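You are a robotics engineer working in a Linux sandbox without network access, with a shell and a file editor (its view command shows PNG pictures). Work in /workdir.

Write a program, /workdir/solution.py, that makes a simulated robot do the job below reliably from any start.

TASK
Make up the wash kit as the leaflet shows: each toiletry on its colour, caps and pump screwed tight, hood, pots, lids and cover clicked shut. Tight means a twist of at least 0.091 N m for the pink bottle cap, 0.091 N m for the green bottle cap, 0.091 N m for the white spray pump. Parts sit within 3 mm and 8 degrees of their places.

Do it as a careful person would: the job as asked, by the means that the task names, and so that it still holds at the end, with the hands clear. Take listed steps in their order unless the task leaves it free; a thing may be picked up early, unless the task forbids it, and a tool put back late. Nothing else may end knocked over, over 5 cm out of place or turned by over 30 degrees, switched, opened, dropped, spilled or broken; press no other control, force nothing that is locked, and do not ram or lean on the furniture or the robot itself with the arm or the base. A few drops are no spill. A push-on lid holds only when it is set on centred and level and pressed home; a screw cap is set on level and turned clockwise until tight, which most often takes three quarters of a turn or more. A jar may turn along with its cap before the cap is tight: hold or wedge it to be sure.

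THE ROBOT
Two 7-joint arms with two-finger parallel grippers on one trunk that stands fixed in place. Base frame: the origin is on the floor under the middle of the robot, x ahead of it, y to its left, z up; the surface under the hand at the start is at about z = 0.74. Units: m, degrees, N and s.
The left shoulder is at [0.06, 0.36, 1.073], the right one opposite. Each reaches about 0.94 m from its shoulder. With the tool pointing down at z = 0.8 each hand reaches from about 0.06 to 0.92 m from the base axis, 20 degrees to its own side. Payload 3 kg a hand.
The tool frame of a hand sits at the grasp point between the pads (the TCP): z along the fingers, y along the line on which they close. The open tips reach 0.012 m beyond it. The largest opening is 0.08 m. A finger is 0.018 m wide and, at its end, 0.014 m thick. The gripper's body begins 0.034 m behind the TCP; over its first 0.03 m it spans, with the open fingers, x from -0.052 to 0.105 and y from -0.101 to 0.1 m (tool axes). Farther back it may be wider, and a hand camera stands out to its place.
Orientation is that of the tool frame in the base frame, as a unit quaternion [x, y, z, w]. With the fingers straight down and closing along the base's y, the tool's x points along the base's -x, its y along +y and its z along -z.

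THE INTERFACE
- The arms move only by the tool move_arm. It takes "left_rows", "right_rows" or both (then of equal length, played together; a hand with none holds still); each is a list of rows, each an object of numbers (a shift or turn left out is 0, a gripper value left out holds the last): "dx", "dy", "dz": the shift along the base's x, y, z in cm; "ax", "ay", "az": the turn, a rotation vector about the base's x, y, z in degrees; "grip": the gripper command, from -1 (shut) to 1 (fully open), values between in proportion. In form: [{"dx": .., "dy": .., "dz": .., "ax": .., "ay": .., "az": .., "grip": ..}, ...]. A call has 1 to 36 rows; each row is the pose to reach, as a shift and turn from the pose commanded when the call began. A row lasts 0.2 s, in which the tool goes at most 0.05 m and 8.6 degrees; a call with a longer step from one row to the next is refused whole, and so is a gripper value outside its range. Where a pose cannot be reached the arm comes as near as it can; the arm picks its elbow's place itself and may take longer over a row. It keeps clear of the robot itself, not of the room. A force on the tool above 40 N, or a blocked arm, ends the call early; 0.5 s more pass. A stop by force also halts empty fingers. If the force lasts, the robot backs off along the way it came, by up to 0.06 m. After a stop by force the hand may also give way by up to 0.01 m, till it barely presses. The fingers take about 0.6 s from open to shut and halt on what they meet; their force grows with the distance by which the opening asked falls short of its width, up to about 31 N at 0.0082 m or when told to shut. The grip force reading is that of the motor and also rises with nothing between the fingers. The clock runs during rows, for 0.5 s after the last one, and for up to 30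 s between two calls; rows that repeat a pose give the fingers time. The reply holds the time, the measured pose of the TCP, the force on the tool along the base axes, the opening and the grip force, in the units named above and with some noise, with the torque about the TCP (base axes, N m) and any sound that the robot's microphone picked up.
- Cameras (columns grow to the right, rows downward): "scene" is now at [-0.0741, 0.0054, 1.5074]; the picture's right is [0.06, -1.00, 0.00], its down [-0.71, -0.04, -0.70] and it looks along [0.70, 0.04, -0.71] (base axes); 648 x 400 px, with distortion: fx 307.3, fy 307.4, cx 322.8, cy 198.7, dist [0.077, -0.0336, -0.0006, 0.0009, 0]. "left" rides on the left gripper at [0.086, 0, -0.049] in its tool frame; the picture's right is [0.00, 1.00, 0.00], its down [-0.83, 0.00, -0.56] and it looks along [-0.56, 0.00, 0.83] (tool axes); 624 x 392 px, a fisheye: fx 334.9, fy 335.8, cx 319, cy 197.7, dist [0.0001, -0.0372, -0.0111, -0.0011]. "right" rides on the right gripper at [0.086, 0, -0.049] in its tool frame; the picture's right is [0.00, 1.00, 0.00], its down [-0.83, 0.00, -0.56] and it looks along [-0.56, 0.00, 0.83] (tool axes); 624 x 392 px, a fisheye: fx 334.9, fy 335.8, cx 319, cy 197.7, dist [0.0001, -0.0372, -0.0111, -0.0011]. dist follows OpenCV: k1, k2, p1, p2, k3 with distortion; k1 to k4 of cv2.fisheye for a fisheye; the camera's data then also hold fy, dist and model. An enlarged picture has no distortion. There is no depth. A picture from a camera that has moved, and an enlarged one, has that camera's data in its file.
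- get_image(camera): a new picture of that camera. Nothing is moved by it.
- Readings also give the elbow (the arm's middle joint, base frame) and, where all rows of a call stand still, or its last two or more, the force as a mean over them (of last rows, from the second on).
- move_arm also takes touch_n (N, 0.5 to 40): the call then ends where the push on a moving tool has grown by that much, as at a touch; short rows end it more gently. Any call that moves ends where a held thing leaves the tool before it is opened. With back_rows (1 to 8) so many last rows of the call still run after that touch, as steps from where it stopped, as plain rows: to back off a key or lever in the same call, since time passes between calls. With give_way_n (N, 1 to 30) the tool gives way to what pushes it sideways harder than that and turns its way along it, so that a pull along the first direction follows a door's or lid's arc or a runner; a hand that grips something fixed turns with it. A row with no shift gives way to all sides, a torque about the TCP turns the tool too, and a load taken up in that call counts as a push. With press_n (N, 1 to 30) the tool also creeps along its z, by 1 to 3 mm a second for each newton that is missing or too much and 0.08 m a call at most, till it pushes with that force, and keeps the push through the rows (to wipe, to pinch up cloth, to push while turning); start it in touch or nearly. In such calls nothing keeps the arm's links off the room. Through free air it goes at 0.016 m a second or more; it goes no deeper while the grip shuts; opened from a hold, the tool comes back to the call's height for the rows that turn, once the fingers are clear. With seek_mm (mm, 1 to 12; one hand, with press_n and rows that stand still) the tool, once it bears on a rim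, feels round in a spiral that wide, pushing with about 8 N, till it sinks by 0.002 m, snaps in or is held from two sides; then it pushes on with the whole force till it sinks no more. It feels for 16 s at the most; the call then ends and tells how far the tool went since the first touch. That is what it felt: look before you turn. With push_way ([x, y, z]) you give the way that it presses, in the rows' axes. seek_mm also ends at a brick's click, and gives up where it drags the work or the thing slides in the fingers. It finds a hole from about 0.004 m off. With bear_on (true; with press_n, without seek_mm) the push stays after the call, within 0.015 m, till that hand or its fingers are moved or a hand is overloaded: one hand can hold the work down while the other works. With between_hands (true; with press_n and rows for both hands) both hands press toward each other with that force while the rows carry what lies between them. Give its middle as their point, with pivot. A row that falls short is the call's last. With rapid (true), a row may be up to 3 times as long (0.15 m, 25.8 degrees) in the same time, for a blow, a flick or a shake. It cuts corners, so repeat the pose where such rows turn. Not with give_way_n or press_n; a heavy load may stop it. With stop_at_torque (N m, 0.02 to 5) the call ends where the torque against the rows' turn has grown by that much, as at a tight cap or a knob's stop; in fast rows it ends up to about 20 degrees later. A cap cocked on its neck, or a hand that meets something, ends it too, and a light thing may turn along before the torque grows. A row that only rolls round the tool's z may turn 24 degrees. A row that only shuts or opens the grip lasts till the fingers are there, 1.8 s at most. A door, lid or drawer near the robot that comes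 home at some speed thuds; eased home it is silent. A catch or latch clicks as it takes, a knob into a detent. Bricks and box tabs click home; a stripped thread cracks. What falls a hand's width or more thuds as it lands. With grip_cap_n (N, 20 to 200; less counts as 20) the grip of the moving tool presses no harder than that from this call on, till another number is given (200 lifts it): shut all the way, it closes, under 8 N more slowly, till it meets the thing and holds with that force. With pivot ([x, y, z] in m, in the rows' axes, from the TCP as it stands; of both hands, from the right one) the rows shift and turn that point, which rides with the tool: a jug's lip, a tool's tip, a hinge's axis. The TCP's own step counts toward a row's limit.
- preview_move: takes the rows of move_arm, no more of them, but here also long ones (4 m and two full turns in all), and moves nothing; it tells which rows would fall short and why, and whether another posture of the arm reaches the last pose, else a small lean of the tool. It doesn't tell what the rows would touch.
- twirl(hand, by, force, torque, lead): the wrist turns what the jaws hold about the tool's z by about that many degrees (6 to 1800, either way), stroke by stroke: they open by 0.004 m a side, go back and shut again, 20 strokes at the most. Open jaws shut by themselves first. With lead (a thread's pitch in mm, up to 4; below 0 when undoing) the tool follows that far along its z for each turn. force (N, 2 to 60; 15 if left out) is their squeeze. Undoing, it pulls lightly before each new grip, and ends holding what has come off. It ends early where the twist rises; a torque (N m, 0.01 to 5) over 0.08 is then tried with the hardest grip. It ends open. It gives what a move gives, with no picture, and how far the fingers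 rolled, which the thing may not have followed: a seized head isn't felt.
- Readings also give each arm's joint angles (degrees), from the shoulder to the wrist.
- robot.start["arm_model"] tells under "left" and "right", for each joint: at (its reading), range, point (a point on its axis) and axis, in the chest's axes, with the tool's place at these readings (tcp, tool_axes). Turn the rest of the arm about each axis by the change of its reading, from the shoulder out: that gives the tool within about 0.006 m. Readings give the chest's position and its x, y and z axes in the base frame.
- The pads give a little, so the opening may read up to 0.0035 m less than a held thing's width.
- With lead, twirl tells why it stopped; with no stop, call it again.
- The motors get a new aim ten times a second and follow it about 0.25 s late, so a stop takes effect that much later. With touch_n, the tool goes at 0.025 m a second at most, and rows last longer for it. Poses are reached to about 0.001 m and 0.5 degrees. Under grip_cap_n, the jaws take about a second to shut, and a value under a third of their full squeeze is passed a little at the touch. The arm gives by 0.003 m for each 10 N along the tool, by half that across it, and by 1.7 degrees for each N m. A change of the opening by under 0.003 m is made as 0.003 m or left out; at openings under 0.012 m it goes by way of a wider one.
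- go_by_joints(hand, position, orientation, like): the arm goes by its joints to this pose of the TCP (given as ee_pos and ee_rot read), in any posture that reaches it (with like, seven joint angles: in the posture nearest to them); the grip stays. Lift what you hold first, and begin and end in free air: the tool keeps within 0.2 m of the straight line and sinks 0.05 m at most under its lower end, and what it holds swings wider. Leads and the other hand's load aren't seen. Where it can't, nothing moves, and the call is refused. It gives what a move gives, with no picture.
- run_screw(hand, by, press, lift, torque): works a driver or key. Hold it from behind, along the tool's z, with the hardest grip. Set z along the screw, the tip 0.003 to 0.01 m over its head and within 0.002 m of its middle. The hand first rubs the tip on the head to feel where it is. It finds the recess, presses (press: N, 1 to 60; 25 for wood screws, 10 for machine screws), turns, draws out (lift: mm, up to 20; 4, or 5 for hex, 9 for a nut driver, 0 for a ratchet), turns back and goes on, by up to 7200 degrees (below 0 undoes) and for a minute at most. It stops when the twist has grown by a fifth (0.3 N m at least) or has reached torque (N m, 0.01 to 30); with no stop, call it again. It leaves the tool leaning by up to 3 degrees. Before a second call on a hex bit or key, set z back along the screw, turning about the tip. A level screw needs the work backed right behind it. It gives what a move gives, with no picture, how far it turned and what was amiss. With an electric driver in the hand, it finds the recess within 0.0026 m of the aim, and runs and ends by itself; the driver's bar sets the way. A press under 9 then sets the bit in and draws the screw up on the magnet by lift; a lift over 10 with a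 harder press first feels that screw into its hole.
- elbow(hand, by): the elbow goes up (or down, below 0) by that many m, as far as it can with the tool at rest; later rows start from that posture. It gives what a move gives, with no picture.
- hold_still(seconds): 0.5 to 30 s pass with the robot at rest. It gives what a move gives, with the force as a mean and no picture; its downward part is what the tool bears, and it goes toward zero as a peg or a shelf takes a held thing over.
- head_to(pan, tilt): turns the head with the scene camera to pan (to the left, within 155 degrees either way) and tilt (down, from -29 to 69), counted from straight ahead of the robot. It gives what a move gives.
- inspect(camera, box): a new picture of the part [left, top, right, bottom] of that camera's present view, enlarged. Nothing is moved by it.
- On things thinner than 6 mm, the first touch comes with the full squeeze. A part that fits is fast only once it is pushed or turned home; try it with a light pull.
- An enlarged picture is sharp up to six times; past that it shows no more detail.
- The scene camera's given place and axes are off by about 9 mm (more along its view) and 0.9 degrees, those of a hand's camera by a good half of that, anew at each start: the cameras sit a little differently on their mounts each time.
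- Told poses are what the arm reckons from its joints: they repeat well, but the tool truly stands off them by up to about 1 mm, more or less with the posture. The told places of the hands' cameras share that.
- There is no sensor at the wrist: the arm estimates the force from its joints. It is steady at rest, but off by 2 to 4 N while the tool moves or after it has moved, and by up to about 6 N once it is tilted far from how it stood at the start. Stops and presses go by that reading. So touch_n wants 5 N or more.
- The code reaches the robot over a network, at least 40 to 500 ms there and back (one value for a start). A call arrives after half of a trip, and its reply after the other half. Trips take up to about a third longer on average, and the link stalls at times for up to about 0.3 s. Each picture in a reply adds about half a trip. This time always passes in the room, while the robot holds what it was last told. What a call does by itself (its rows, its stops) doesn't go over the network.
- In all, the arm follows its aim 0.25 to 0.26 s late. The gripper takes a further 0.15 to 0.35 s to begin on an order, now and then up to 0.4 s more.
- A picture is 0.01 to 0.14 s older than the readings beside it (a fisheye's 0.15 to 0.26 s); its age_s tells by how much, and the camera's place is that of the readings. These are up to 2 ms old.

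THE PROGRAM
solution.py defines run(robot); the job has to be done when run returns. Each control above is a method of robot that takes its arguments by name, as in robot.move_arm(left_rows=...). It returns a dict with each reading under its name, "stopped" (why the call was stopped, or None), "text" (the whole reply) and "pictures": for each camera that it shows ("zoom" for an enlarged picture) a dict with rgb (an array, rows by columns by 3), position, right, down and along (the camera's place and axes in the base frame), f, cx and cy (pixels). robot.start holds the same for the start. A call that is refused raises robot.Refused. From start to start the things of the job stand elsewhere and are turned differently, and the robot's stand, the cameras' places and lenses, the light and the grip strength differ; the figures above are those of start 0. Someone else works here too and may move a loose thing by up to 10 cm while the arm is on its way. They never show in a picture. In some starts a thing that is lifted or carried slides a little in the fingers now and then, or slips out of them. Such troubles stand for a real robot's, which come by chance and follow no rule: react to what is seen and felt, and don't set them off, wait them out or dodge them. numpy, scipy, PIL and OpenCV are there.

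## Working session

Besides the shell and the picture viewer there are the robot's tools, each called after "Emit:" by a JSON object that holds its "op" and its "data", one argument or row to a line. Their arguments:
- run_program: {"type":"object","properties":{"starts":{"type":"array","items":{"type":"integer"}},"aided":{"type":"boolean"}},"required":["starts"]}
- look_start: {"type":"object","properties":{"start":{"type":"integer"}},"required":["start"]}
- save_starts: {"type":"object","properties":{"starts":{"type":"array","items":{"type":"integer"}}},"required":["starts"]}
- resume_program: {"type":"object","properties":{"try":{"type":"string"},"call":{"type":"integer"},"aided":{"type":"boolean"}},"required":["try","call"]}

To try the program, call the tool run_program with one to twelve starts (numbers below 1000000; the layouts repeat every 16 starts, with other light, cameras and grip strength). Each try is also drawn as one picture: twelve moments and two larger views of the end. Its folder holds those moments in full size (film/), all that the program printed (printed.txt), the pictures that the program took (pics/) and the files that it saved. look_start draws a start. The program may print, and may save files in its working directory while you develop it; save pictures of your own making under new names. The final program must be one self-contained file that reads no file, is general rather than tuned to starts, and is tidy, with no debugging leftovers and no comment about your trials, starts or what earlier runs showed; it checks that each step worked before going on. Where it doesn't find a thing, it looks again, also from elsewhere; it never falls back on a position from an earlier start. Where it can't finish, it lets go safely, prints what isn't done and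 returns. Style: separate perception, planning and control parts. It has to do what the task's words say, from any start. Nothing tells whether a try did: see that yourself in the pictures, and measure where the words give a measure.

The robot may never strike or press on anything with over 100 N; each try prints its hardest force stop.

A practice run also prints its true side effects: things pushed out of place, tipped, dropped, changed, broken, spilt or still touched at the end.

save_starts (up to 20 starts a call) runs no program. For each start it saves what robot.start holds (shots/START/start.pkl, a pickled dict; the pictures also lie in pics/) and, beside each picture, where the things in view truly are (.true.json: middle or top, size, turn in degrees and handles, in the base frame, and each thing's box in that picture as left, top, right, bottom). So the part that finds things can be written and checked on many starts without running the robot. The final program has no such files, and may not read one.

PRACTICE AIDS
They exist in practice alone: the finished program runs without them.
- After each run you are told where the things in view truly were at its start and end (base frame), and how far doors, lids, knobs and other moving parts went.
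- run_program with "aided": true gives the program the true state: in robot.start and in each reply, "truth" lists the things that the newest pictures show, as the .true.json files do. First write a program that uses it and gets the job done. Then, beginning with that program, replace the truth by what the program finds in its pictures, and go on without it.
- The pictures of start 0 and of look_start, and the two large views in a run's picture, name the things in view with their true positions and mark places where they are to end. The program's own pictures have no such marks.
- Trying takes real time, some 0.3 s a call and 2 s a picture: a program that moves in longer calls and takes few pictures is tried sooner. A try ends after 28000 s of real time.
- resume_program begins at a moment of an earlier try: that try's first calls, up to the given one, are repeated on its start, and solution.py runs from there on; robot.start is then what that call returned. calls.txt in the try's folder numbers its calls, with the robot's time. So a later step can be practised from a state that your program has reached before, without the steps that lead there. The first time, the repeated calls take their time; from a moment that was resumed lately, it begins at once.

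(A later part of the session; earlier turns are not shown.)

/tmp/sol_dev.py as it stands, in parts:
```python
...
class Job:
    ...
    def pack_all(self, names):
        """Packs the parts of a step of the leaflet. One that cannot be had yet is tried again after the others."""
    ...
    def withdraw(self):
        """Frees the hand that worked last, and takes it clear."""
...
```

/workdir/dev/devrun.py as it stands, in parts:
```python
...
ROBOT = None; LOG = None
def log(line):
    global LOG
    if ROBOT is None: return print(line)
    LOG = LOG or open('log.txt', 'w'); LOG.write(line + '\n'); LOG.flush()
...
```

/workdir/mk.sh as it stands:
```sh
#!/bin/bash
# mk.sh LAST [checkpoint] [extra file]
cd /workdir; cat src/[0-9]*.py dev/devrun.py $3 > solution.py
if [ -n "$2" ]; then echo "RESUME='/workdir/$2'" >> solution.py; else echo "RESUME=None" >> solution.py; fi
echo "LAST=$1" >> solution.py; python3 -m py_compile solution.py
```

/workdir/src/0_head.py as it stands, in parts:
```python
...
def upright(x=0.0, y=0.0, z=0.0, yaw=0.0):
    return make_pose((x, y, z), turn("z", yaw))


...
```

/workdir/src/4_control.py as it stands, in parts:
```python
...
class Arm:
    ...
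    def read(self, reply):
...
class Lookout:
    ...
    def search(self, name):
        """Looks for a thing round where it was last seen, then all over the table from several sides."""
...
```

Emit:
{"op": "resume_program", "data": {
  "try": "050_start71",
  "call": 318,
  "aided": true
}}

```text
start 71: the program ran to its end; ended at 972 s after 153 calls; force stops 0; side effects: none; picture: runs/053_start71/film.png
truly, at the start (base frame, m): grey wash case middle [0.696, 0.001, 0.752], turned -109.0 degrees; long divider middle [0.885, 0.318, 0.757], turned -101.0 degrees; short divider middle [0.845, 0.325, 0.757], turned -101.0 degrees; short divider middle [0.806, 0.332, 0.757], turned -101.0 degrees; pink travel bottle middle [0.686, 0.164, 0.777], turned -79.0 degrees; white bottle nozzle middle [0.733, -0.159, 0.756], turned -105.0 degrees; green travel bottle middle [0.714, 0.246, 0.777], turned -102.0 degrees; white bottle nozzle middle [0.718, -0.215, 0.756], turned -105.0 degrees; blue spray bottle middle [0.673, 0.31, 0.777], turned -103.0 degrees; orange cream pot middle [0.569, 0.103, 0.753], turned -102.0 degrees; yellow soap holder middle [0.59, 0.214, 0.748], turned -93.0 degrees; small soap cake middle [0.579, 0.324, 0.75], turned -85.0 degrees; small black tube middle [0.642, 0.459, 0.784], turned -90.0 degrees; pink bottle cap middle [0.596, -0.227, 0.752], turned -55.0 degrees; green bottle cap middle [0.616, -0.16, 0.752], turned -88.0 degrees; white spray pump middle [0.697, -0.29, 0.795], turned -105.0 degrees
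truly, at the end (base frame, m): grey wash case middle [0.671, 0.0, 0.752], turned -90.0 degrees; long divider middle [0.671, 0.0, 0.753], turned 90.0 degrees; short divider middle [0.671, 0.027, 0.753], turned 0.0 degrees; short divider middle [0.67, -0.027, 0.753], turned -1.0 degrees; pink travel bottle middle [0.697, 0.053, 0.781], turned -89.0 degrees; white bottle nozzle middle [0.733, -0.159, 0.756], turned -105.0 degrees; green travel bottle middle [0.696, -0.001, 0.781], turned -90.0 degrees; white bottle nozzle middle [0.718, -0.215, 0.756], turned -105.0 degrees; blue spray bottle middle [0.697, -0.054, 0.781], turned -88.0 degrees; orange cream pot middle [0.569, 0.103, 0.753], turned -102.0 degrees; yellow soap holder middle [0.59, 0.214, 0.748], turned -93.0 degrees; small soap cake middle [0.579, 0.324, 0.75], turned -85.0 degrees; small black tube middle [0.642, 0.459, 0.784], turned -90.0 degrees; pink bottle cap middle [0.596, -0.227, 0.752], turned -55.0 degrees; green bottle cap middle [0.616, -0.16, 0.752], turned -88.0 degrees; white spray pump middle [0.697, -0.29, 0.795], turned -105.0 degrees
pink bottle:68; green bottle:33 ['green bottle']
```

```bash
cd /workdir; grep -v "option\|seated\|still\|examine\|  over\|true move" runs/053_start71/log.txt | cut -c1-220
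```

```text
      POSTURE #319 left [-136.0 28.0 128.0 148.0 -28.0 54.0 13.0] elbow [31.0 480.0 1375.1]
#321   look over
      POSTURE #323 left [1.0 -18.0 -9.0 149.0 -4.0 49.0 -6.0] elbow [42.1 373.0 1399.1]
#323   unwound left [0.6 -17.6 -8.8 148.8 -3.7 48.7 -5.5] None
#325   saw case (670.5 0.5 739.2 y-90.4) 1.00 moved [-0.7 0.6 -0.0] -0.01 ERR [-0.5 0.5] -0
#327   saw pink bottle (686.2 164.2 739.1 y-90.0) 0.86 moved [0.6 -0.7 -0.2] -0.00 ERR [0.2 0.2] -11
#327   label pink bottle -81.00 ERR [0.2 0.2] -2
#328   plan pink bottle left 0.13 take [-21.0 -0.0 0.0] put [-30.4 -0.0 0.0] at [0.0 0.0 76.5] drop 0.00
#330   saw pink bottle (686.5 164.4 739.0 y-81.0) 0.79 moved [0.3 0.3 -0.3] -0.00 ERR [0.5 0.4] -2
#333   took pink bottle error [-0.1 -0.2 -0.7] 32.50 j[-8 40  1] m[570 -41  39  -1] | w19.1 f[0.1 -0.6 0.3] 
#334   in hand pink bottle 0.85 [-0.4 0.7 0.0] [-0.2 -0.5 -0.0]
DROP pink bottle row 7/12 at (695.0 84.8 777.3 y-87.8) gap to case -22
#335 TROUBLE the pink bottle is not where it was | w28.1 f[-0.1 0.2 -0.4] 
#338   search pink bottle
#340   search pink bottle
#340   identified pink bottle (695.7 119.5 757.6 y-179.8) 0.83 fallen ERR [-0.4 1.8] -180
#346   identified pink bottle (794.6 89.0 759.5 y-103.5) 0.82 fallen ERR [0.2 -0.3] 180
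#348   saw case (670.4 0.4 739.2 y-90.4) 1.00 moved [-0.1 -0.2 -0.1] 0.02 ERR [-0.6 0.4] -0
#354   identified pink bottle (793.9 89.7 758.8 y-103.1) 0.74 fallen ERR [-0.5 0.2] 180
#355   righting pink bottle left take [-13.1 17.2 0.0] put [-148.1 -72.0 -0.0] tilts 89.21 0.00 [0.0 2.9 46.9] (730.0 160.0 739.3 y121.9) 0
#359   took pink bottle error [0.5 0.4 0.2] 20.00 j[-9 19 15] m[607 -59  19   7] | w39.3 f[0.2 1.5 -1.4] 
#360   in hand pink bottle 0.88 [-0.7 0.3 0.8] [-0.2 -0.7 -0.1]
#363   carried pink bottle 1.00 1.00 [-0.2 -0.1 0.1] [-0.1 0.2 -0.0]
#368   lowered [0.3 -0.1 1.0] [-0.1 0.0 0.0] | w39.3 f[-0.4 1.0 -4.4] touch
#375   identified pink bottle (728.5 160.0 738.9 y-0.0) 0.79 None ERR [-0.5 0.0] 65
#377   look over
#379   saw case (670.0 0.2 739.1 y-90.4) 1.00 moved [-0.4 -0.1 -0.1] -0.02 ERR [-1.0 0.2] -0
#381   saw pink bottle (728.6 159.4 739.1 y-0.0) 0.88 moved [0.1 -0.6 -0.2] 0.00 ERR [-0.4 -0.6] 65
#381   label pink bottle -66.00 ERR [-0.4 -0.6] -1
#382   plan pink bottle left 0.29 take [-6.0 -0.0 0.0] put [-30.4 -0.0 0.0] at [0.0 0.0 76.5] drop 0.00
#384   saw pink bottle (728.7 159.9 739.1 y-66.0) 0.85 moved [0.1 0.5 -0.2] -0.00 ERR [-0.3 -0.1] -1
#387   took pink bottle error [-0.2 0.5 0.4] 32.50 j[ 8 45  6] m[612 -56  45   0] | w19.1 f[-0.3 1.1 1.0] 
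#388   in hand pink bottle 0.85 [-0.2 0.1 0.0] [-0.1 -0.5 -0.0]
#390   carried pink bottle 0.86 0.87 [-0.0 -0.0 -0.4] [-0.0 -0.0 -0.0]
#391   saw case (670.3 0.3 739.3 y-90.4) 1.00 moved [0.3 0.1 -0.0] 0.00 ERR [-0.7 0.3] -0
#398   lowered [-0.1 -0.3 -0.0] [0.2 0.0 -0.1] | w19.1 f[-0.8 0.4 0.6] touch
#401   saw case (670.1 0.2 738.9 y-90.4) 1.00 moved [-0.2 -0.2 -0.3] -0.03 ERR [-0.9 0.2] -0
#401   saw pink bottle (695.1 52.6 743.2 y-90.4) 0.84 moved [-2.3 -1.4 -0.0] -0.00 ERR [-1.9 -0.4] -1
#401   CHECK pink bottle [1.4 -2.3] -0.00
RESCUED pink bottle
#403   look over
#405   saw case (670.5 0.4 739.2 y-90.4) 1.00 moved [0.5 0.3 -0.1] -0.01 ERR [-0.5 0.4] -0
#407   saw green bottle (679.2 239.3 739.1 y-90.0) 0.99 moved [-0.8 -0.7 -0.2] -0.00 ERR [0.2 0.3] 12
#407   label green bottle -102.00 ERR [0.2 0.3] 0
#408   plan green bottle left 0.13 take [-42.0 -0.0 0.0] put [-30.4 -0.0 0.0] at [0.0 0.0 76.5] drop 0.00
#410   saw green bottle (679.2 239.2 739.0 y-102.0) 0.79 moved [0.0 -0.1 -0.3] -0.00 ERR [0.2 0.2] -0
#413   took green bottle error [-0.3 0.3 -0.1] 28.20 j[  5  36 -34] m[546 -14  37   0] | w19.1 f[-1.0 1.2 0.2] 
#414   in hand green bottle 0.80 [-0.3 0.4 0.0] [-0.3 -0.4 -0.0]
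DROP green bottle row 17/28 at (734.2 -12.9 777.2 y-91.5) gap to case -16
#415 TROUBLE the green bottle is not where it was | w28.1 f[-0.6 1.0 0.7] 
#419   search green bottle
#419   identified green bottle (753.3 -11.3 739.1 y-90.0) 0.86 None ERR [0.3 -0.3] 1
      POSTURE #420 right [35.0 59.0 -14.0 60.0 14.0 62.0 49.0] elbow [327.9 -199.0 1167.2]
#425   identified green bottle (753.4 -10.9 739.1 y0.0) 0.74 None ERR [0.4 0.1] 91
      POSTURE #426 right [32.0 36.0 -5.0 68.0 9.0 86.0 27.0] elbow [276.9 -230.1 1279.9]
#427   look over
#429   saw case (671.3 0.0 739.1 y-90.4) 1.00 moved [0.7 -0.4 -0.1] 0.05 ERR [0.3 0.0] -0
      POSTURE #430 right [28.0 59.0 -3.0 59.0 2.0 62.0 -1.0] elbow [337.1 -214.9 1167.0]
#431   saw green bottle (753.4 -10.9 739.1 y0.0) 0.75 moved [-0.0 0.1 -0.2] 0.00 ERR [0.4 0.1] 91
#431   label green bottle -91.00 ERR [0.4 0.1] 0
#432   plan green bottle right 0.27 take [29.0 -0.0 0.0] put [29.6 -0.0 0.0] at [0.0 0.0 76.5] drop 0.00
#434   saw green bottle (753.6 -11.1 739.1 y-91.0) 0.77 moved [0.2 -0.2 -0.2] 0.00 ERR [0.6 -0.1] 0
#437   took green bottle error [-0.2 0.2 -0.6] 28.70 j[ 2 59 -3] m[690  43  59   0] | w19.1 f[-1.4 -0.2 -0.4] 
#438   in hand green bottle 0.77 [-1.3 -0.1 -0.0] [0.2 -0.4 0.0]
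      POSTURE #439 right [30.0 47.0 -1.0 79.0 1.0 54.0 -1.0] elbow [308.9 -217.1 1229.0]
#440   carried green bottle 0.77 0.78 [-0.1 -0.1 0.0] [-0.1 0.2 -0.0]
#441   saw case (671.2 -0.2 739.4 y-90.4) 1.00 moved [-0.1 -0.2 0.2] -0.03 ERR [0.2 -0.2] -0
#443   lowered [-0.1 0.1 -0.8] [0.2 0.2 0.2] | w19.1 f[-2.6 -0.2 4.4] 
#446   saw case (671.4 -0.6 739.0 y-90.3) 1.00 moved [0.2 -0.5 -0.2] 0.09 ERR [0.4 -0.6] -0
#446   saw green bottle (695.4 -1.3 743.3 y-90.3) 1.00 moved [-3.0 -0.5 0.0] -0.00 ERR [-0.6 -0.3] -0
#446   CHECK green bottle [0.6 -3.0] -0.00
RESCUED green bottle
#449   look over
#451   saw case (670.4 0.4 739.3 y-90.4) 1.00 moved [-1.0 1.1 -0.0] -0.11 ERR [-0.6 0.4] -0
#453   saw blue bottle (673.1 310.9 739.0 y-90.0) 0.86 moved [0.7 0.4 -0.3] -0.00 ERR [0.1 0.9] 13
#453   label blue bottle -106.00 ERR [0.1 0.9] -3
#454   plan blue bottle left 0.19 take [-46.0 -0.0 0.0] put [-30.4 -0.0 0.0] at [0.0 0.0 76.5] drop 0.00
#456   saw blue bottle (673.0 310.1 739.1 y-106.0) 0.75 moved [-0.1 -0.7 -0.2] 0.00 ERR [-0.0 0.1] -3
#459   took blue bottle error [-0.1 0.2 0.1] 32.70 j[  4  34 -44] m[529  -4  34   0] | w19.1 f[-0.3 0.3 0.7] 
#460   in hand blue bottle 0.76 [-0.1 0.3 0.0] [-0.1 -0.2 -0.0]
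#462   carried blue bottle 0.82 0.85 [0.1 -0.1 -0.7] [-0.0 -0.3 -0.0]
#463   saw case (670.3 0.4 739.2 y-90.5) 1.00 moved [-0.1 -0.0 -0.1] -0.04 ERR [-0.7 0.4] -0
#466   lowered [0.5 -0.1 -0.4] [-0.1 -0.1 -0.0] | w19.1 f[-1.6 1.7 5.0] 
#469   saw case (670.2 0.2 739.2 y-90.5) 1.00 moved [-0.1 -0.2 -0.0] 0.02 ERR [-0.8 0.2] -0
#469   saw blue bottle (695.1 -53.7 743.3 y-90.5) 0.85 moved [-1.7 0.3 0.0] 0.00 ERR [-1.9 0.3] -2
#469   CHECK blue bottle [-0.3 -1.7] 0.00
== step 4 done; resume ck05 at call 469; t 966 cpu 22
```

```bash
cd /workdir; cat > /tmp/ex72.py <<'EOF'
def EXTRA(job):
    w, name = job.world, 'second short divider'
    ROBOT.n = 264
    for arm in job.crew.arms:
        arm.read(ROBOT.start); arm.aim = arm.pose; arm.grasp = None
    job.crew.busy = job.crew.left
    w.poses[name] = upright(688.3, -6.7, 740, -21.7); w.bases[name] = None
    try:
        job.lookout.search(name); job.pack_all([name]); job.withdraw()
    except Exception: log(traceback.format_exc()); print('failed')
EOF
./mk.sh -1 runs/050_start72/ck20.pkl /tmp/ex72.py
```

```text
(no output)
```

Emit:
{"op": "resume_program", "data": {
  "try": "050_start72",
  "call": 264,
  "aided": true
}}

```text
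start 72: the program ran to its end; ended at 751 s after 74 calls; force stops 0; side effects: none; picture: runs/054_start72/film.png
truly, at the start (base frame, m): grey wash case middle [0.698, 0.003, 0.752], turned -103.0 degrees; long divider middle [0.902, 0.158, 0.757], turned -89.0 degrees; short divider middle [0.862, 0.157, 0.757], turned -89.0 degrees; short divider middle [0.822, 0.157, 0.757], turned -89.0 degrees; pink travel bottle middle [0.576, 0.06, 0.777], turned -56.0 degrees; white bottle nozzle middle [0.677, -0.235, 0.756], turned -93.0 degrees; green travel bottle middle [0.743, 0.202, 0.777], turned -92.0 degrees; white bottle nozzle middle [0.675, -0.293, 0.756], turned -93.0 degrees; blue spray bottle middle [0.689, 0.329, 0.777], turned -103.0 degrees; orange cream pot middle [0.622, 0.168, 0.753], turned -86.0 degrees; yellow soap holder middle [0.592, 0.262, 0.748], turned -54.0 degrees; small soap cake middle [0.696, 0.27, 0.75], turned -100.0 degrees; small black tube middle [0.569, 0.416, 0.784], turned -97.0 degrees; pink bottle cap middle [0.651, -0.135, 0.752], turned -73.0 degrees; green bottle cap middle [0.564, -0.044, 0.752], turned -59.0 degrees; white spray pump middle [0.671, -0.37, 0.795], turned -93.0 degrees
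truly, at the end (base frame, m): grey wash case middle [0.681, -0.035, 0.752], turned -102.0 degrees; long divider middle [0.681, -0.035, 0.753], turned -103.0 degrees; short divider middle [0.686, -0.008, 0.753], turned 168.0 degrees; short divider middle [0.675, -0.061, 0.753], turned -12.0 degrees; pink travel bottle middle [0.576, 0.06, 0.777], turned -56.0 degrees; white bottle nozzle middle [0.677, -0.235, 0.756], turned -93.0 degrees; green travel bottle middle [0.749, 0.431, 0.778], turned -92.0 degrees; white bottle nozzle middle [0.675, -0.293, 0.756], turned -93.0 degrees; blue spray bottle middle [0.689, 0.329, 0.777], turned -103.0 degrees; orange cream pot middle [0.622, 0.168, 0.753], turned -86.0 degrees; yellow soap holder middle [0.592, 0.262, 0.748], turned -54.0 degrees; small soap cake middle [0.696, 0.27, 0.75], turned -100.0 degrees; small black tube middle [0.569, 0.416, 0.784], turned -97.0 degrees; pink bottle cap middle [0.651, -0.135, 0.752], turned -73.0 degrees; green bottle cap middle [0.564, -0.044, 0.752], turned -59.0 degrees; white spray pump middle [0.671, -0.37, 0.795], turned -93.0 degrees
```

```bash
cd /workdir; python3 dev/final.py; wc -l solution.py; grep -n "note(\|truth\|pickle\|open(" solution.py; python3 -m pyflakes solution.py 2>&1 | head; awk 'length>150' solution.py | wc -l; cp solution.py dev/final_a.py
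```

```text
2570 lines; longest 160
2570 solution.py
python3.13: No module named pyflakes
1
```

Emit:
{"op": "run_program", "data": {
  "starts": [100,101,102,103,104,105,106,107,108,109,110,111],
  "aided": false
}}

```text
start 100: the program ran to its end; ended at 1468 s after 791 calls; force stops 0; side effects: none; picture: runs/055_start100/film.png
truly, at the start (base frame, m): grey wash case middle [0.754, 0.012, 0.752], turned -81.0 degrees; long divider middle [0.854, 0.326, 0.757], turned -98.0 degrees; short divider middle [0.814, 0.331, 0.757], turned -98.0 degrees; short divider middle [0.775, 0.337, 0.757], turned -98.0 degrees; pink travel bottle middle [0.685, 0.146, 0.777], turned -105.0 degrees; white bottle nozzle middle [0.668, -0.227, 0.756], turned -76.0 degrees; green travel bottle middle [0.791, 0.166, 0.777], turned -101.0 degrees; white bottle nozzle middle [0.682, -0.283, 0.756], turned -76.0 degrees; blue spray bottle middle [0.705, 0.263, 0.777], turned -100.0 degrees; orange cream pot middle [0.64, 0.074, 0.753], turned -87.0 degrees; yellow soap holder middle [0.602, 0.223, 0.748], turned -60.0 degrees; small soap cake middle [0.646, 0.334, 0.75], turned -89.0 degrees; small black tube middle [0.551, 0.385, 0.784], turned -71.0 degrees; pink bottle cap middle [0.556, -0.131, 0.752], turned -84.0 degrees; green bottle cap middle [0.564, -0.026, 0.752], turned -78.0 degrees; white spray pump middle [0.701, -0.358, 0.795], turned -76.0 degrees
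truly, at the end (base frame, m): grey wash case middle [0.673, 0.003, 0.752], turned -90.0 degrees; long divider middle [0.673, 0.003, 0.753], turned -90.0 degrees; short divider middle [0.672, 0.03, 0.753], turned 0.0 degrees; short divider middle [0.672, -0.024, 0.753], turned 0.0 degrees; pink travel bottle middle [0.701, 0.056, 0.781], turned -90.0 degrees; white bottle nozzle middle [0.701, 0.056, 0.819], turned -79.0 degrees; green travel bottle middle [0.7, 0.002, 0.781], turned -91.0 degrees; white bottle nozzle middle [0.699, 0.002, 0.819], turned -20.0 degrees; blue spray bottle middle [0.7, -0.052, 0.781], turned -90.0 degrees; orange cream pot middle [0.646, 0.057, 0.757], turned -122.0 degrees; yellow soap holder middle [0.645, 0.004, 0.752], turned -90.0 degrees; small soap cake middle [0.646, 0.005, 0.758], turned -1.0 degrees; small black tube middle [0.645, -0.052, 0.788], turned -90.0 degrees; pink bottle cap middle [0.701, 0.056, 0.819], turned -85.0 degrees; green bottle cap middle [0.7, 0.002, 0.819], turned -79.0 degrees; white spray pump middle [0.7, -0.052, 0.796], turned -75.0 degrees
The wash kit is made up.

start 101: the program ran to its end; ended at 1546 s after 874 calls; force stops 0; side effects: none; picture: runs/055_start101/film.png
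truly, at the start (base frame, m): grey wash case middle [0.754, 0.005, 0.752], turned -94.0 degrees; long divider middle [0.854, 0.261, 0.757], turned -94.0 degrees; short divider middle [0.814, 0.264, 0.757], turned -94.0 degrees; short divider middle [0.774, 0.266, 0.757], turned -94.0 degrees; pink travel bottle middle [0.638, 0.065, 0.777], turned -109.0 degrees; white bottle nozzle middle [0.684, -0.207, 0.756], turned -85.0 degrees; green travel bottle middle [0.706, 0.239, 0.777], turned -96.0 degrees; white bottle nozzle middle [0.689, -0.265, 0.756], turned -85.0 degrees; blue spray bottle middle [0.691, 0.332, 0.777], turned -96.0 degrees; orange cream pot middle [0.669, 0.157, 0.753], turned -104.0 degrees; yellow soap holder middle [0.591, 0.235, 0.748], turned -97.0 degrees; small soap cake middle [0.579, 0.325, 0.75], turned -73.0 degrees; small black tube middle [0.657, 0.463, 0.784], turned -43.0 degrees; pink bottle cap middle [0.553, -0.251, 0.752], turned -105.0 degrees; green bottle cap middle [0.638, -0.038, 0.752], turned -87.0 degrees; white spray pump middle [0.696, -0.343, 0.795], turned -85.0 degrees
truly, at the end (base frame, m): grey wash case middle [0.672, 0.003, 0.752], turned -91.0 degrees; long divider middle [0.672, 0.003, 0.753], turned -91.0 degrees; short divider middle [0.672, 0.03, 0.753], turned -1.0 degrees; short divider middle [0.671, -0.023, 0.753], turned -1.0 degrees; pink travel bottle middle [0.7, 0.056, 0.781], turned -92.0 degrees; white bottle nozzle middle [0.7, 0.056, 0.819], turned -86.0 degrees; green travel bottle middle [0.698, 0.002, 0.781], turned -93.0 degrees; white bottle nozzle middle [0.698, 0.003, 0.819], turned -17.0 degrees; blue spray bottle middle [0.697, -0.052, 0.781], turned -90.0 degrees; orange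 cream pot middle [0.644, 0.057, 0.757], turned -151.0 degrees; yellow soap holder middle [0.644, 0.003, 0.752], turned -90.0 degrees; small soap cake middle [0.645, 0.004, 0.758], turned -1.0 degrees; small black tube middle [0.642, -0.051, 0.788], turned -92.0 degrees; pink bottle cap middle [0.7, 0.056, 0.819], turned -105.0 degrees; green bottle cap middle [0.698, 0.002, 0.819], turned -89.0 degrees; white spray pump middle [0.697, -0.052, 0.796], turned -91.0 degrees
The wash kit is made up.

start 102: the program ran to its end; ended at 1549 s after 842 calls; force stops 1, the hardest at 40 N; side effects: none; picture: runs/055_start102/film.png
truly, at the start (base frame, m): grey wash case middle [0.756, -0.02, 0.752], turned -72.0 degrees; long divider middle [0.864, 0.257, 0.757], turned -92.0 degrees; short divider middle [0.824, 0.258, 0.757], turned -92.0 degrees; short divider middle [0.784, 0.259, 0.757], turned -92.0 degrees; pink travel bottle middle [0.696, 0.131, 0.777], turned -94.0 degrees; white bottle nozzle middle [0.692, -0.228, 0.756], turned -93.0 degrees; green travel bottle middle [0.69, 0.219, 0.777], turned -82.0 degrees; white bottle nozzle middle [0.688, -0.286, 0.756], turned -93.0 degrees; blue spray bottle middle [0.667, 0.313, 0.777], turned -66.0 degrees; orange cream pot middle [0.563, 0.069, 0.753], turned -84.0 degrees; yellow soap holder middle [0.553, 0.258, 0.748], turned -88.0 degrees; small soap cake middle [0.559, 0.352, 0.75], turned -96.0 degrees; small black tube middle [0.614, 0.399, 0.784], turned -71.0 degrees; pink bottle cap middle [0.559, -0.218, 0.752], turned -129.0 degrees; green bottle cap middle [0.631, -0.158, 0.752], turned -99.0 degrees; white spray pump middle [0.684, -0.364, 0.795], turned -93.0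 degrees
truly, at the end (base frame, m): grey wash case middle [0.672, 0.005, 0.752], turned -90.0 degrees; long divider middle [0.673, 0.005, 0.753], turned -90.0 degrees; short divider middle [0.672, 0.032, 0.753], turned 0.0 degrees; short divider middle [0.672, -0.022, 0.753], turned 0.0 degrees; pink travel bottle middle [0.7, 0.06, 0.781], turned -90.0 degrees; white bottle nozzle middle [0.7, 0.059, 0.819], turned -91.0 degrees; green travel bottle middle [0.7, 0.006, 0.781], turned -90.0 degrees; white bottle nozzle middle [0.7, 0.006, 0.819], turned -104.0 degrees; blue spray bottle middle [0.7, -0.049, 0.781], turned -88.0 degrees; orange cream pot middle [0.645, 0.059, 0.757], turned -101.0 degrees; yellow soap holder middle [0.644, 0.005, 0.752], turned 179.0 degrees; small soap cake middle [0.644, 0.006, 0.758], turned 0.0 degrees; small black tube middle [0.646, -0.05, 0.788], turned -90.0 degrees; pink bottle cap middle [0.7, 0.06, 0.819], turned -144.0 degrees; green bottle cap middle [0.7, 0.006, 0.819], turned -101.0 degrees; white spray pump middle [0.7, -0.049, 0.796], turned -89.0 degrees
The wash kit is made up.

start 103: the program ran to its end; ended at 1512 s after 832 calls; force stops 0; side effects: none; picture: runs/055_start103/film.png
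truly, at the start (base frame, m): grey wash case middle [0.696, 0.001, 0.752], turned -109.0 degrees; long divider middle [0.885, 0.318, 0.757], turned -101.0 degrees; short divider middle [0.845, 0.325, 0.757], turned -101.0 degrees; short divider middle [0.806, 0.332, 0.757], turned -101.0 degrees; pink travel bottle middle [0.686, 0.164, 0.777], turned -79.0 degrees; white bottle nozzle middle [0.733, -0.159, 0.756], turned -105.0 degrees; green travel bottle middle [0.714, 0.246, 0.777], turned -102.0 degrees; white bottle nozzle middle [0.718, -0.215, 0.756], turned -105.0 degrees; blue spray bottle middle [0.673, 0.31, 0.777], turned -103.0 degrees; orange cream pot middle [0.569, 0.103, 0.753], turned -102.0 degrees; yellow soap holder middle [0.59, 0.214, 0.748], turned -93.0 degrees; small soap cake middle [0.579, 0.324, 0.75], turned -85.0 degrees; small black tube middle [0.642, 0.459, 0.784], turned -90.0 degrees; pink bottle cap middle [0.596, -0.227, 0.752], turned -55.0 degrees; green bottle cap middle [0.616, -0.16, 0.752], turned -88.0 degrees; white spray pump middle [0.697, -0.29, 0.795], turned -105.0 degrees
truly, at the end (base frame, m): grey wash case middle [0.671, 0.001, 0.752], turned -90.0 degrees; long divider middle [0.671, 0.001, 0.753], turned -90.0 degrees; short divider middle [0.671, 0.028, 0.753], turned 0.0 degrees; short divider middle [0.671, -0.026, 0.753], turned 0.0 degrees; pink travel bottle middle [0.698, 0.054, 0.781], turned -90.0 degrees; white bottle nozzle middle [0.698, 0.055, 0.819], turned -124.0 degrees; green travel bottle middle [0.699, 0.0, 0.781], turned -91.0 degrees; white bottle nozzle middle [0.699, 0.001, 0.819], turned -101.0 degrees; blue spray bottle middle [0.697, -0.054, 0.781], turned -89.0 degrees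; orange cream pot middle [0.643, 0.055, 0.757], turned -104.0 degrees; yellow soap holder middle [0.643, 0.0, 0.752], turned -89.0 degrees; small soap cake middle [0.642, 0.001, 0.758], turned 1.0 degrees; small black tube middle [0.643, -0.053, 0.788], turned -91.0 degrees; pink bottle cap middle [0.698, 0.054, 0.819], turned -49.0 degrees; green bottle cap middle [0.699, 0.0, 0.819], turned -89.0 degrees; white spray pump middle [0.697, -0.054, 0.796], turned -106.0 degrees
The wash kit is made up.

start 104: the program ran to its end; ended at 1859 s after 952 calls; force stops 0; side effects: none; picture: runs/055_start104/film.png
truly, at the start (base frame, m): grey wash case middle [0.698, 0.003, 0.752], turned -103.0 degrees; long divider middle [0.902, 0.158, 0.757], turned -89.0 degrees; short divider middle [0.862, 0.157, 0.757], turned -89.0 degrees; short divider middle [0.822, 0.157, 0.757], turned -89.0 degrees; pink travel bottle middle [0.576, 0.06, 0.777], turned -56.0 degrees; white bottle nozzle middle [0.677, -0.235, 0.756], turned -93.0 degrees; green travel bottle middle [0.743, 0.202, 0.777], turned -92.0 degrees; white bottle nozzle middle [0.675, -0.293, 0.756], turned -93.0 degrees; blue spray bottle middle [0.689, 0.329, 0.777], turned -103.0 degrees; orange cream pot middle [0.622, 0.168, 0.753], turned -86.0 degrees; yellow soap holder middle [0.592, 0.262, 0.748], turned -54.0 degrees; small soap cake middle [0.696, 0.27, 0.75], turned -100.0 degrees; small black tube middle [0.569, 0.416, 0.784], turned -97.0 degrees; pink bottle cap middle [0.651, -0.135, 0.752], turned -73.0 degrees; green bottle cap middle [0.564, -0.044, 0.752], turned -59.0 degrees; white spray pump middle [0.671, -0.37, 0.795], turned -93.0 degrees
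truly, at the end (base frame, m): grey wash case middle [0.653, 0.001, 0.752], turned -83.0 degrees; long divider middle [0.653, 0.001, 0.753], turned -83.0 degrees; short divider middle [0.649, 0.028, 0.753], turned 7.0 degrees; short divider middle [0.656, -0.026, 0.753], turned 7.0 degrees; pink travel bottle middle [0.673, 0.057, 0.781], turned -83.0 degrees; white bottle nozzle middle [0.673, 0.058, 0.819], turned -83.0 degrees; green travel bottle middle [0.68, 0.004, 0.781], turned -81.0 degrees; white bottle nozzle middle [0.681, 0.004, 0.819], turned -8.0 degrees; blue spray bottle middle [0.686, -0.05, 0.781], turned -83.0 degrees; orange cream pot middle [0.618, 0.051, 0.757], turned -92.0 degrees; yellow soap holder middle [0.625, -0.002, 0.752], turned -83.0 degrees; small soap cake middle [0.624, -0.001, 0.758], turned -174.0 degrees; small black tube middle [0.633, -0.057, 0.788], turned -83.0 degrees; pink bottle cap middle [0.673, 0.057, 0.819], turned -80.0 degrees; green bottle cap middle [0.68, 0.004, 0.819], turned -52.0 degrees; white spray pump middle [0.686, -0.05, 0.796], turned -36.0 degrees
The wash kit is made up.

start 105: the program ran to its end; ended at 1612 s after 811 calls; force stops 0; side effects: none; picture: runs/055_start105/film.png
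truly, at the start (base frame, m): grey wash case middle [0.775, -0.003, 0.752], turned -63.0 degrees; long divider middle [0.838, 0.251, 0.757], turned -85.0 degrees; short divider middle [0.798, 0.248, 0.757], turned -85.0 degrees; short divider middle [0.758, 0.245, 0.757], turned -85.0 degrees; pink travel bottle middle [0.584, 0.042, 0.777], turned -77.0 degrees; white bottle nozzle middle [0.731, -0.268, 0.756], turned -92.0 degrees; green travel bottle middle [0.671, 0.179, 0.777], turned -94.0 degrees; white bottle nozzle middle [0.729, -0.326, 0.756], turned -92.0 degrees; blue spray bottle middle [0.683, 0.268, 0.777], turned -72.0 degrees; orange cream pot middle [0.586, 0.127, 0.753], turned -118.0 degrees; yellow soap holder middle [0.592, 0.217, 0.748], turned -93.0 degrees; small soap cake middle [0.581, 0.309, 0.75], turned -71.0 degrees; small black tube middle [0.611, 0.451, 0.784], turned -84.0 degrees; pink bottle cap middle [0.671, -0.153, 0.752], turned -119.0 degrees; green bottle cap middle [0.573, -0.15, 0.752], turned -69.0 degrees; white spray pump middle [0.726, -0.404, 0.795], turned -92.0 degrees
truly, at the end (base frame, m): grey wash case middle [0.675, 0.001, 0.752], turned -98.0 degrees; long divider middle [0.675, 0.001, 0.753], turned -98.0 degrees; short divider middle [0.679, 0.027, 0.753], turned 172.0 degrees; short divider middle [0.67, -0.026, 0.753], turned -8.0 degrees; pink travel bottle middle [0.709, 0.051, 0.781], turned -99.0 degrees; white bottle nozzle middle [0.709, 0.051, 0.819], turned -100.0 degrees; green travel bottle middle [0.701, -0.002, 0.781], turned -97.0 degrees; white bottle nozzle middle [0.701, -0.002, 0.819], turned -140.0 degrees; blue spray bottle middle [0.693, -0.056, 0.781], turned -97.0 degrees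; orange cream pot middle [0.655, 0.058, 0.757], turned -127.0 degrees; yellow soap holder middle [0.647, 0.006, 0.752], turned -98.0 degrees; small soap cake middle [0.647, 0.006, 0.758], turned -6.0 degrees; small black tube middle [0.641, -0.049, 0.788], turned -98.0 degrees; pink bottle cap middle [0.709, 0.051, 0.819], turned -127.0 degrees; green bottle cap middle [0.701, -0.002, 0.819], turned -77.0 degrees; white spray pump middle [0.693, -0.056, 0.796], turned -100.0 degrees
The wash kit is made up.

start 106: the program ran to its end; ended at 1661 s after 860 calls; force stops 0; side effects: none; picture: runs/055_start106/film.png
truly, at the start (base frame, m): grey wash case middle [0.737, -0.017, 0.752], turned -88.0 degrees; long divider middle [0.856, 0.237, 0.757], turned -93.0 degrees; short divider middle [0.816, 0.239, 0.757], turned -93.0 degrees; short divider middle [0.776, 0.242, 0.757], turned -93.0 degrees; pink travel bottle middle [0.612, 0.064, 0.777], turned -83.0 degrees; white bottle nozzle middle [0.668, -0.233, 0.756], turned -83.0 degrees; green travel bottle middle [0.69, 0.209, 0.777], turned -94.0 degrees; white bottle nozzle middle [0.675, -0.291, 0.756], turned -83.0 degrees; blue spray bottle middle [0.69, 0.308, 0.777], turned -60.0 degrees; orange cream pot middle [0.622, 0.14, 0.753], turned -80.0 degrees; yellow soap holder middle [0.596, 0.253, 0.748], turned -95.0 degrees; small soap cake middle [0.612, 0.312, 0.75], turned -88.0 degrees; small black tube middle [0.65, 0.461, 0.784], turned -79.0 degrees; pink bottle cap middle [0.65, -0.145, 0.752], turned -52.0 degrees; green bottle cap middle [0.591, -0.045, 0.752], turned -90.0 degrees; white spray pump middle [0.684, -0.368, 0.795], turned -83.0 degrees
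truly, at the end (base frame, m): grey wash case middle [0.673, 0.004, 0.752], turned -84.0 degrees; long divider middle [0.673, 0.004, 0.753], turned -84.0 degrees; short divider middle [0.67, 0.031, 0.753], turned 6.0 degrees; short divider middle [0.675, -0.023, 0.753], turned 6.0 degrees; pink travel bottle middle [0.694, 0.061, 0.781], turned -82.0 degrees; white bottle nozzle middle [0.694, 0.061, 0.819], turned -84.0 degrees; green travel bottle middle [0.7, 0.007, 0.781], turned -84.0 degrees; white bottle nozzle middle [0.7, 0.007, 0.819], turned -92.0 degrees; blue spray bottle middle [0.705, -0.046, 0.781], turned -83.0 degrees; orange cream pot middle [0.64, 0.054, 0.757], turned -104.0 degrees; yellow soap holder middle [0.646, 0.001, 0.752], turned -174.0 degrees; small soap cake middle [0.647, 0.001, 0.758], turned -179.0 degrees; small black tube middle [0.653, -0.052, 0.788], turned -84.0 degrees; pink bottle cap middle [0.694, 0.061, 0.819], turned -22.0 degrees; green bottle cap middle [0.7, 0.007, 0.819], turned -84.0 degrees; white spray pump middle [0.705, -0.046, 0.796], turned -84.0 degrees
The wash kit is made up.

start 107: the program ran to its end; ended at 1500 s after 842 calls; force stops 0; side effects: none; picture: runs/055_start107/film.png
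truly, at the start (base frame, m): grey wash case middle [0.721, 0.02, 0.752], turned -91.0 degrees; long divider middle [0.92, 0.285, 0.757], turned -111.0 degrees; short divider middle [0.882, 0.299, 0.757], turned -111.0 degrees; short divider middle [0.845, 0.313, 0.757], turned -111.0 degrees; pink travel bottle middle [0.587, 0.058, 0.777], turned -77.0 degrees; white bottle nozzle middle [0.691, -0.146, 0.756], turned -92.0 degrees; green travel bottle middle [0.664, 0.173, 0.777], turned -100.0 degrees; white bottle nozzle middle [0.689, -0.204, 0.756], turned -92.0 degrees; blue spray bottle middle [0.706, 0.293, 0.777], turned -103.0 degrees; orange cream pot middle [0.584, 0.161, 0.753], turned -92.0 degrees; yellow soap holder middle [0.569, 0.25, 0.748], turned -87.0 degrees; small soap cake middle [0.588, 0.322, 0.75], turned -134.0 degrees; small black tube middle [0.612, 0.416, 0.784], turned -50.0 degrees; pink bottle cap middle [0.56, -0.252, 0.752], turned -128.0 degrees; green bottle cap middle [0.617, -0.132, 0.752], turned -55.0 degrees; white spray pump middle [0.686, -0.282, 0.795], turned -92.0 degrees
truly, at the end (base frame, m): grey wash case middle [0.671, 0.003, 0.752], turned -98.0 degrees; long divider middle [0.671, 0.003, 0.753], turned -98.0 degrees; short divider middle [0.675, 0.03, 0.753], turned 172.0 degrees; short divider middle [0.668, -0.024, 0.753], turned -8.0 degrees; pink travel bottle middle [0.704, 0.053, 0.781], turned -99.0 degrees; white bottle nozzle middle [0.705, 0.052, 0.819], turned -101.0 degrees; green travel bottle middle [0.697, -0.001, 0.781], turned -98.0 degrees; white bottle nozzle middle [0.698, -0.001, 0.819], turned -30.0 degrees; blue spray bottle middle [0.69, -0.053, 0.781], turned -99.0 degrees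; orange cream pot middle [0.65, 0.059, 0.757], turned -87.0 degrees; yellow soap holder middle [0.643, 0.007, 0.752], turned -97.0 degrees; small soap cake middle [0.643, 0.005, 0.758], turned -6.0 degrees; small black tube middle [0.639, -0.047, 0.788], turned -97.0 degrees; pink bottle cap middle [0.704, 0.053, 0.819], turned -139.0 degrees; green bottle cap middle [0.697, -0.001, 0.819], turned -63.0 degrees; white spray pump middle [0.69, -0.053, 0.797], turned -99.0 degrees
The wash kit is made up.

start 108: the program ran to its end; ended at 1502 s after 833 calls; force stops 0; side effects: none; picture: runs/055_start108/film.png
truly, at the start (base frame, m): grey wash case middle [0.737, -0.024, 0.752], turned -102.0 degrees; long divider middle [0.85, 0.205, 0.757], turned -82.0 degrees; short divider middle [0.81, 0.199, 0.757], turned -82.0 degrees; short divider middle [0.77, 0.193, 0.757], turned -82.0 degrees; pink travel bottle middle [0.572, 0.029, 0.777], turned -89.0 degrees; white bottle nozzle middle [0.69, -0.268, 0.756], turned -89.0 degrees; green travel bottle middle [0.674, 0.231, 0.777], turned -97.0 degrees; white bottle nozzle middle [0.692, -0.326, 0.756], turned -89.0 degrees; blue spray bottle middle [0.771, 0.358, 0.777], turned -64.0 degrees; orange cream pot middle [0.595, 0.148, 0.753], turned -62.0 degrees; yellow soap holder middle [0.601, 0.235, 0.748], turned -79.0 degrees; small soap cake middle [0.658, 0.305, 0.75], turned -127.0 degrees; small black tube middle [0.618, 0.455, 0.784], turned -86.0 degrees; pink bottle cap middle [0.55, -0.14, 0.752], turned -109.0 degrees; green bottle cap middle [0.625, -0.143, 0.752], turned -82.0 degrees; white spray pump middle [0.693, -0.404, 0.795], turned -89.0 degrees
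truly, at the end (base frame, m): grey wash case middle [0.673, 0.001, 0.752], turned -91.0 degrees; long divider middle [0.673, 0.001, 0.753], turned -91.0 degrees; short divider middle [0.673, 0.028, 0.753], turned -1.0 degrees; short divider middle [0.672, -0.026, 0.753], turned -1.0 degrees; pink travel bottle middle [0.701, 0.055, 0.781], turned -91.0 degrees; white bottle nozzle middle [0.701, 0.055, 0.819], turned -74.0 degrees; green travel bottle middle [0.701, 0.001, 0.781], turned -93.0 degrees; white bottle nozzle middle [0.701, 0.001, 0.819], turned -115.0 degrees; blue spray bottle middle [0.7, -0.053, 0.781], turned -91.0 degrees; orange cream pot middle [0.646, 0.055, 0.757], turned -62.0 degrees; yellow soap holder middle [0.646, 0.003, 0.752], turned -91.0 degrees; small soap cake middle [0.646, 0.003, 0.758], turned -5.0 degrees; small black tube middle [0.646, -0.053, 0.788], turned -91.0 degrees; pink bottle cap middle [0.701, 0.055, 0.819], turned -111.0 degrees; green bottle cap middle [0.701, 0.001, 0.819], turned -85.0 degrees; white spray pump middle [0.7, -0.053, 0.797], turned -89.0 degrees
The wash kit is made up.

start 109: the program ran to its end; ended at 1616 s after 842 calls; force stops 0; side effects: none; picture: runs/055_start109/film.png
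truly, at the start (base frame, m): grey wash case middle [0.742, -0.008, 0.752], turned -109.0 degrees; long divider middle [0.843, 0.259, 0.757], turned -85.0 degrees; short divider middle [0.803, 0.255, 0.757], turned -85.0 degrees; short divider middle [0.763, 0.251, 0.757], turned -85.0 degrees; pink travel bottle middle [0.66, 0.147, 0.777], turned -94.0 degrees; white bottle nozzle middle [0.699, -0.215, 0.756], turned -96.0 degrees; green travel bottle middle [0.698, 0.224, 0.777], turned -100.0 degrees; white bottle nozzle middle [0.693, -0.273, 0.756], turned -96.0 degrees; blue spray bottle middle [0.673, 0.286, 0.777], turned -91.0 degrees; orange cream pot middle [0.598, 0.158, 0.753], turned -88.0 degrees; yellow soap holder middle [0.572, 0.24, 0.748], turned -81.0 degrees; small soap cake middle [0.574, 0.327, 0.75], turned -97.0 degrees; small black tube middle [0.628, 0.438, 0.784], turned -45.0 degrees; pink bottle cap middle [0.603, -0.248, 0.752], turned -118.0 degrees; green bottle cap middle [0.581, -0.15, 0.752], turned -99.0 degrees; white spray pump middle [0.685, -0.35, 0.795], turned -96.0 degrees
truly, at the end (base frame, m): grey wash case middle [0.672, 0.003, 0.752], turned -92.0 degrees; long divider middle [0.672, 0.003, 0.753], turned -92.0 degrees; short divider middle [0.673, 0.029, 0.753], turned -2.0 degrees; short divider middle [0.671, -0.025, 0.753], turned -2.0 degrees; pink travel bottle middle [0.701, 0.055, 0.781], turned -93.0 degrees; white bottle nozzle middle [0.701, 0.055, 0.819], turned -78.0 degrees; green travel bottle middle [0.699, 0.002, 0.781], turned -92.0 degrees; white bottle nozzle middle [0.699, 0.002, 0.819], turned -98.0 degrees; blue spray bottle middle [0.698, -0.052, 0.781], turned -91.0 degrees; orange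 cream pot middle [0.645, 0.057, 0.757], turned -88.0 degrees; yellow soap holder middle [0.644, 0.004, 0.752], turned -91.0 degrees; small soap cake middle [0.643, 0.003, 0.758], turned 178.0 degrees; small black tube middle [0.643, -0.051, 0.788], turned -93.0 degrees; pink bottle cap middle [0.701, 0.055, 0.819], turned -124.0 degrees; green bottle cap middle [0.699, 0.002, 0.819], turned -101.0 degrees; white spray pump middle [0.698, -0.052, 0.796], turned -89.0 degrees
The wash kit is made up.

start 110: the program ran to its end; ended at 1939 s after 921 calls; force stops 0; side effects: none; picture: runs/055_start110/film.png
truly, at the start (base frame, m): grey wash case middle [0.765, 0.016, 0.752], turned -88.0 degrees; long divider middle [0.882, 0.326, 0.757], turned -71.0 degrees; short divider middle [0.845, 0.313, 0.757], turned -71.0 degrees; short divider middle [0.807, 0.3, 0.757], turned -71.0 degrees; pink travel bottle middle [0.732, 0.158, 0.777], turned -57.0 degrees; white bottle nozzle middle [0.696, -0.14, 0.756], turned -98.0 degrees; green travel bottle middle [0.678, 0.225, 0.777], turned -96.0 degrees; white bottle nozzle middle [0.689, -0.197, 0.756], turned -98.0 degrees; blue spray bottle middle [0.715, 0.29, 0.777], turned -76.0 degrees; orange cream pot middle [0.65, 0.072, 0.753], turned -91.0 degrees; yellow soap holder middle [0.596, 0.164, 0.748], turned -93.0 degrees; small soap cake middle [0.634, 0.323, 0.75], turned -90.0 degrees; small black tube middle [0.64, 0.428, 0.784], turned -86.0 degrees; pink bottle cap middle [0.612, -0.229, 0.752], turned -127.0 degrees; green bottle cap middle [0.595, -0.168, 0.752], turned -100.0 degrees; white spray pump middle [0.678, -0.275, 0.795], turned -98.0 degrees
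truly, at the end (base frame, m): grey wash case middle [0.674, 0.001, 0.752], turned -92.0 degrees; long divider middle [0.675, 0.001, 0.753], turned -92.0 degrees; short divider middle [0.675, 0.028, 0.753], turned -2.0 degrees; short divider middle [0.673, -0.027, 0.753], turned -2.0 degrees; pink travel bottle middle [0.703, 0.053, 0.781], turned -92.0 degrees; white bottle nozzle middle [0.703, 0.054, 0.819], turned -109.0 degrees; green travel bottle middle [0.701, 0.0, 0.781], turned -94.0 degrees; white bottle nozzle middle [0.702, 0.0, 0.819], turned 4.0 degrees; blue spray bottle middle [0.699, -0.053, 0.781], turned -91.0 degrees; orange cream pot middle [0.649, 0.055, 0.757], turned -107.0 degrees; yellow soap holder middle [0.647, 0.003, 0.752], turned -92.0 degrees; small soap cake middle [0.648, 0.004, 0.758], turned 178.0 degrees; small black tube middle [0.646, -0.053, 0.788], turned -92.0 degrees; pink bottle cap middle [0.703, 0.053, 0.819], turned -118.0 degrees; green bottle cap middle [0.701, 0.0, 0.819], turned -101.0 degrees; white spray pump middle [0.699, -0.053, 0.796], turned -93.0 degrees
The wash kit is made up.

start 111: the program ran to its end; ended at 1902 s after 914 calls; force stops 0; side effects: wk tube on the floor; picture: runs/055_start111/film.png
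truly, at the start (base frame, m): grey wash case middle [0.692, 0.013, 0.752], turned -96.0 degrees; long divider middle [0.891, 0.308, 0.757], turned -96.0 degrees; short divider middle [0.852, 0.312, 0.757], turned -96.0 degrees; short divider middle [0.812, 0.316, 0.757], turned -96.0 degrees; pink travel bottle middle [0.707, 0.165, 0.777], turned -67.0 degrees; white bottle nozzle middle [0.688, -0.259, 0.756], turned -96.0 degrees; green travel bottle middle [0.665, 0.245, 0.777], turned -93.0 degrees; white bottle nozzle middle [0.682, -0.317, 0.756], turned -96.0 degrees; blue spray bottle middle [0.657, 0.321, 0.777], turned -82.0 degrees; orange cream pot middle [0.551, 0.03, 0.753], turned -96.0 degrees; yellow soap holder middle [0.603, 0.206, 0.748], turned -83.0 degrees; small soap cake middle [0.557, 0.333, 0.75], turned -108.0 degrees; small black tube middle [0.568, 0.393, 0.784], turned -76.0 degrees; pink bottle cap middle [0.659, -0.181, 0.752], turned -103.0 degrees; green bottle cap middle [0.584, -0.205, 0.752], turned -106.0 degrees; white spray pump middle [0.674, -0.394, 0.795], turned -96.0 degrees
truly, at the end (base frame, m): grey wash case middle [0.672, 0.004, 0.752], turned -90.0 degrees; long divider middle [0.671, 0.004, 0.754], turned -90.0 degrees; short divider middle [0.671, 0.031, 0.753], turned 0.0 degrees; short divider middle [0.671, -0.024, 0.753], turned 0.0 degrees; pink travel bottle middle [0.698, 0.058, 0.781], turned -89.0 degrees; white bottle nozzle middle [0.698, 0.058, 0.819], turned -79.0 degrees; green travel bottle middle [0.71, 0.015, 0.78], turned -67.0 degrees; white bottle nozzle middle [0.74, 0.035, 0.791], turned -60.0 degrees; blue spray bottle middle [0.698, -0.05, 0.781], turned -88.0 degrees; orange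 cream pot middle [0.646, 0.057, 0.757], turned -95.0 degrees; yellow soap holder middle [0.646, 0.003, 0.752], turned -90.0 degrees; small soap cake middle [0.557, 0.333, 0.75], turned -108.0 degrees; small black tube middle [-0.054, 0.354, 0.01], turned 6.0 degrees; pink bottle cap middle [0.698, 0.058, 0.819], turned -103.0 degrees; green bottle cap middle [0.74, 0.035, 0.791], turned -73.0 degrees; white spray pump middle [0.698, -0.05, 0.796], turned -89.0 degrees
Stopped: the tube is not where it was.
Not done: tube, soap, purple pot, soap lid, pot lid, cover.
```

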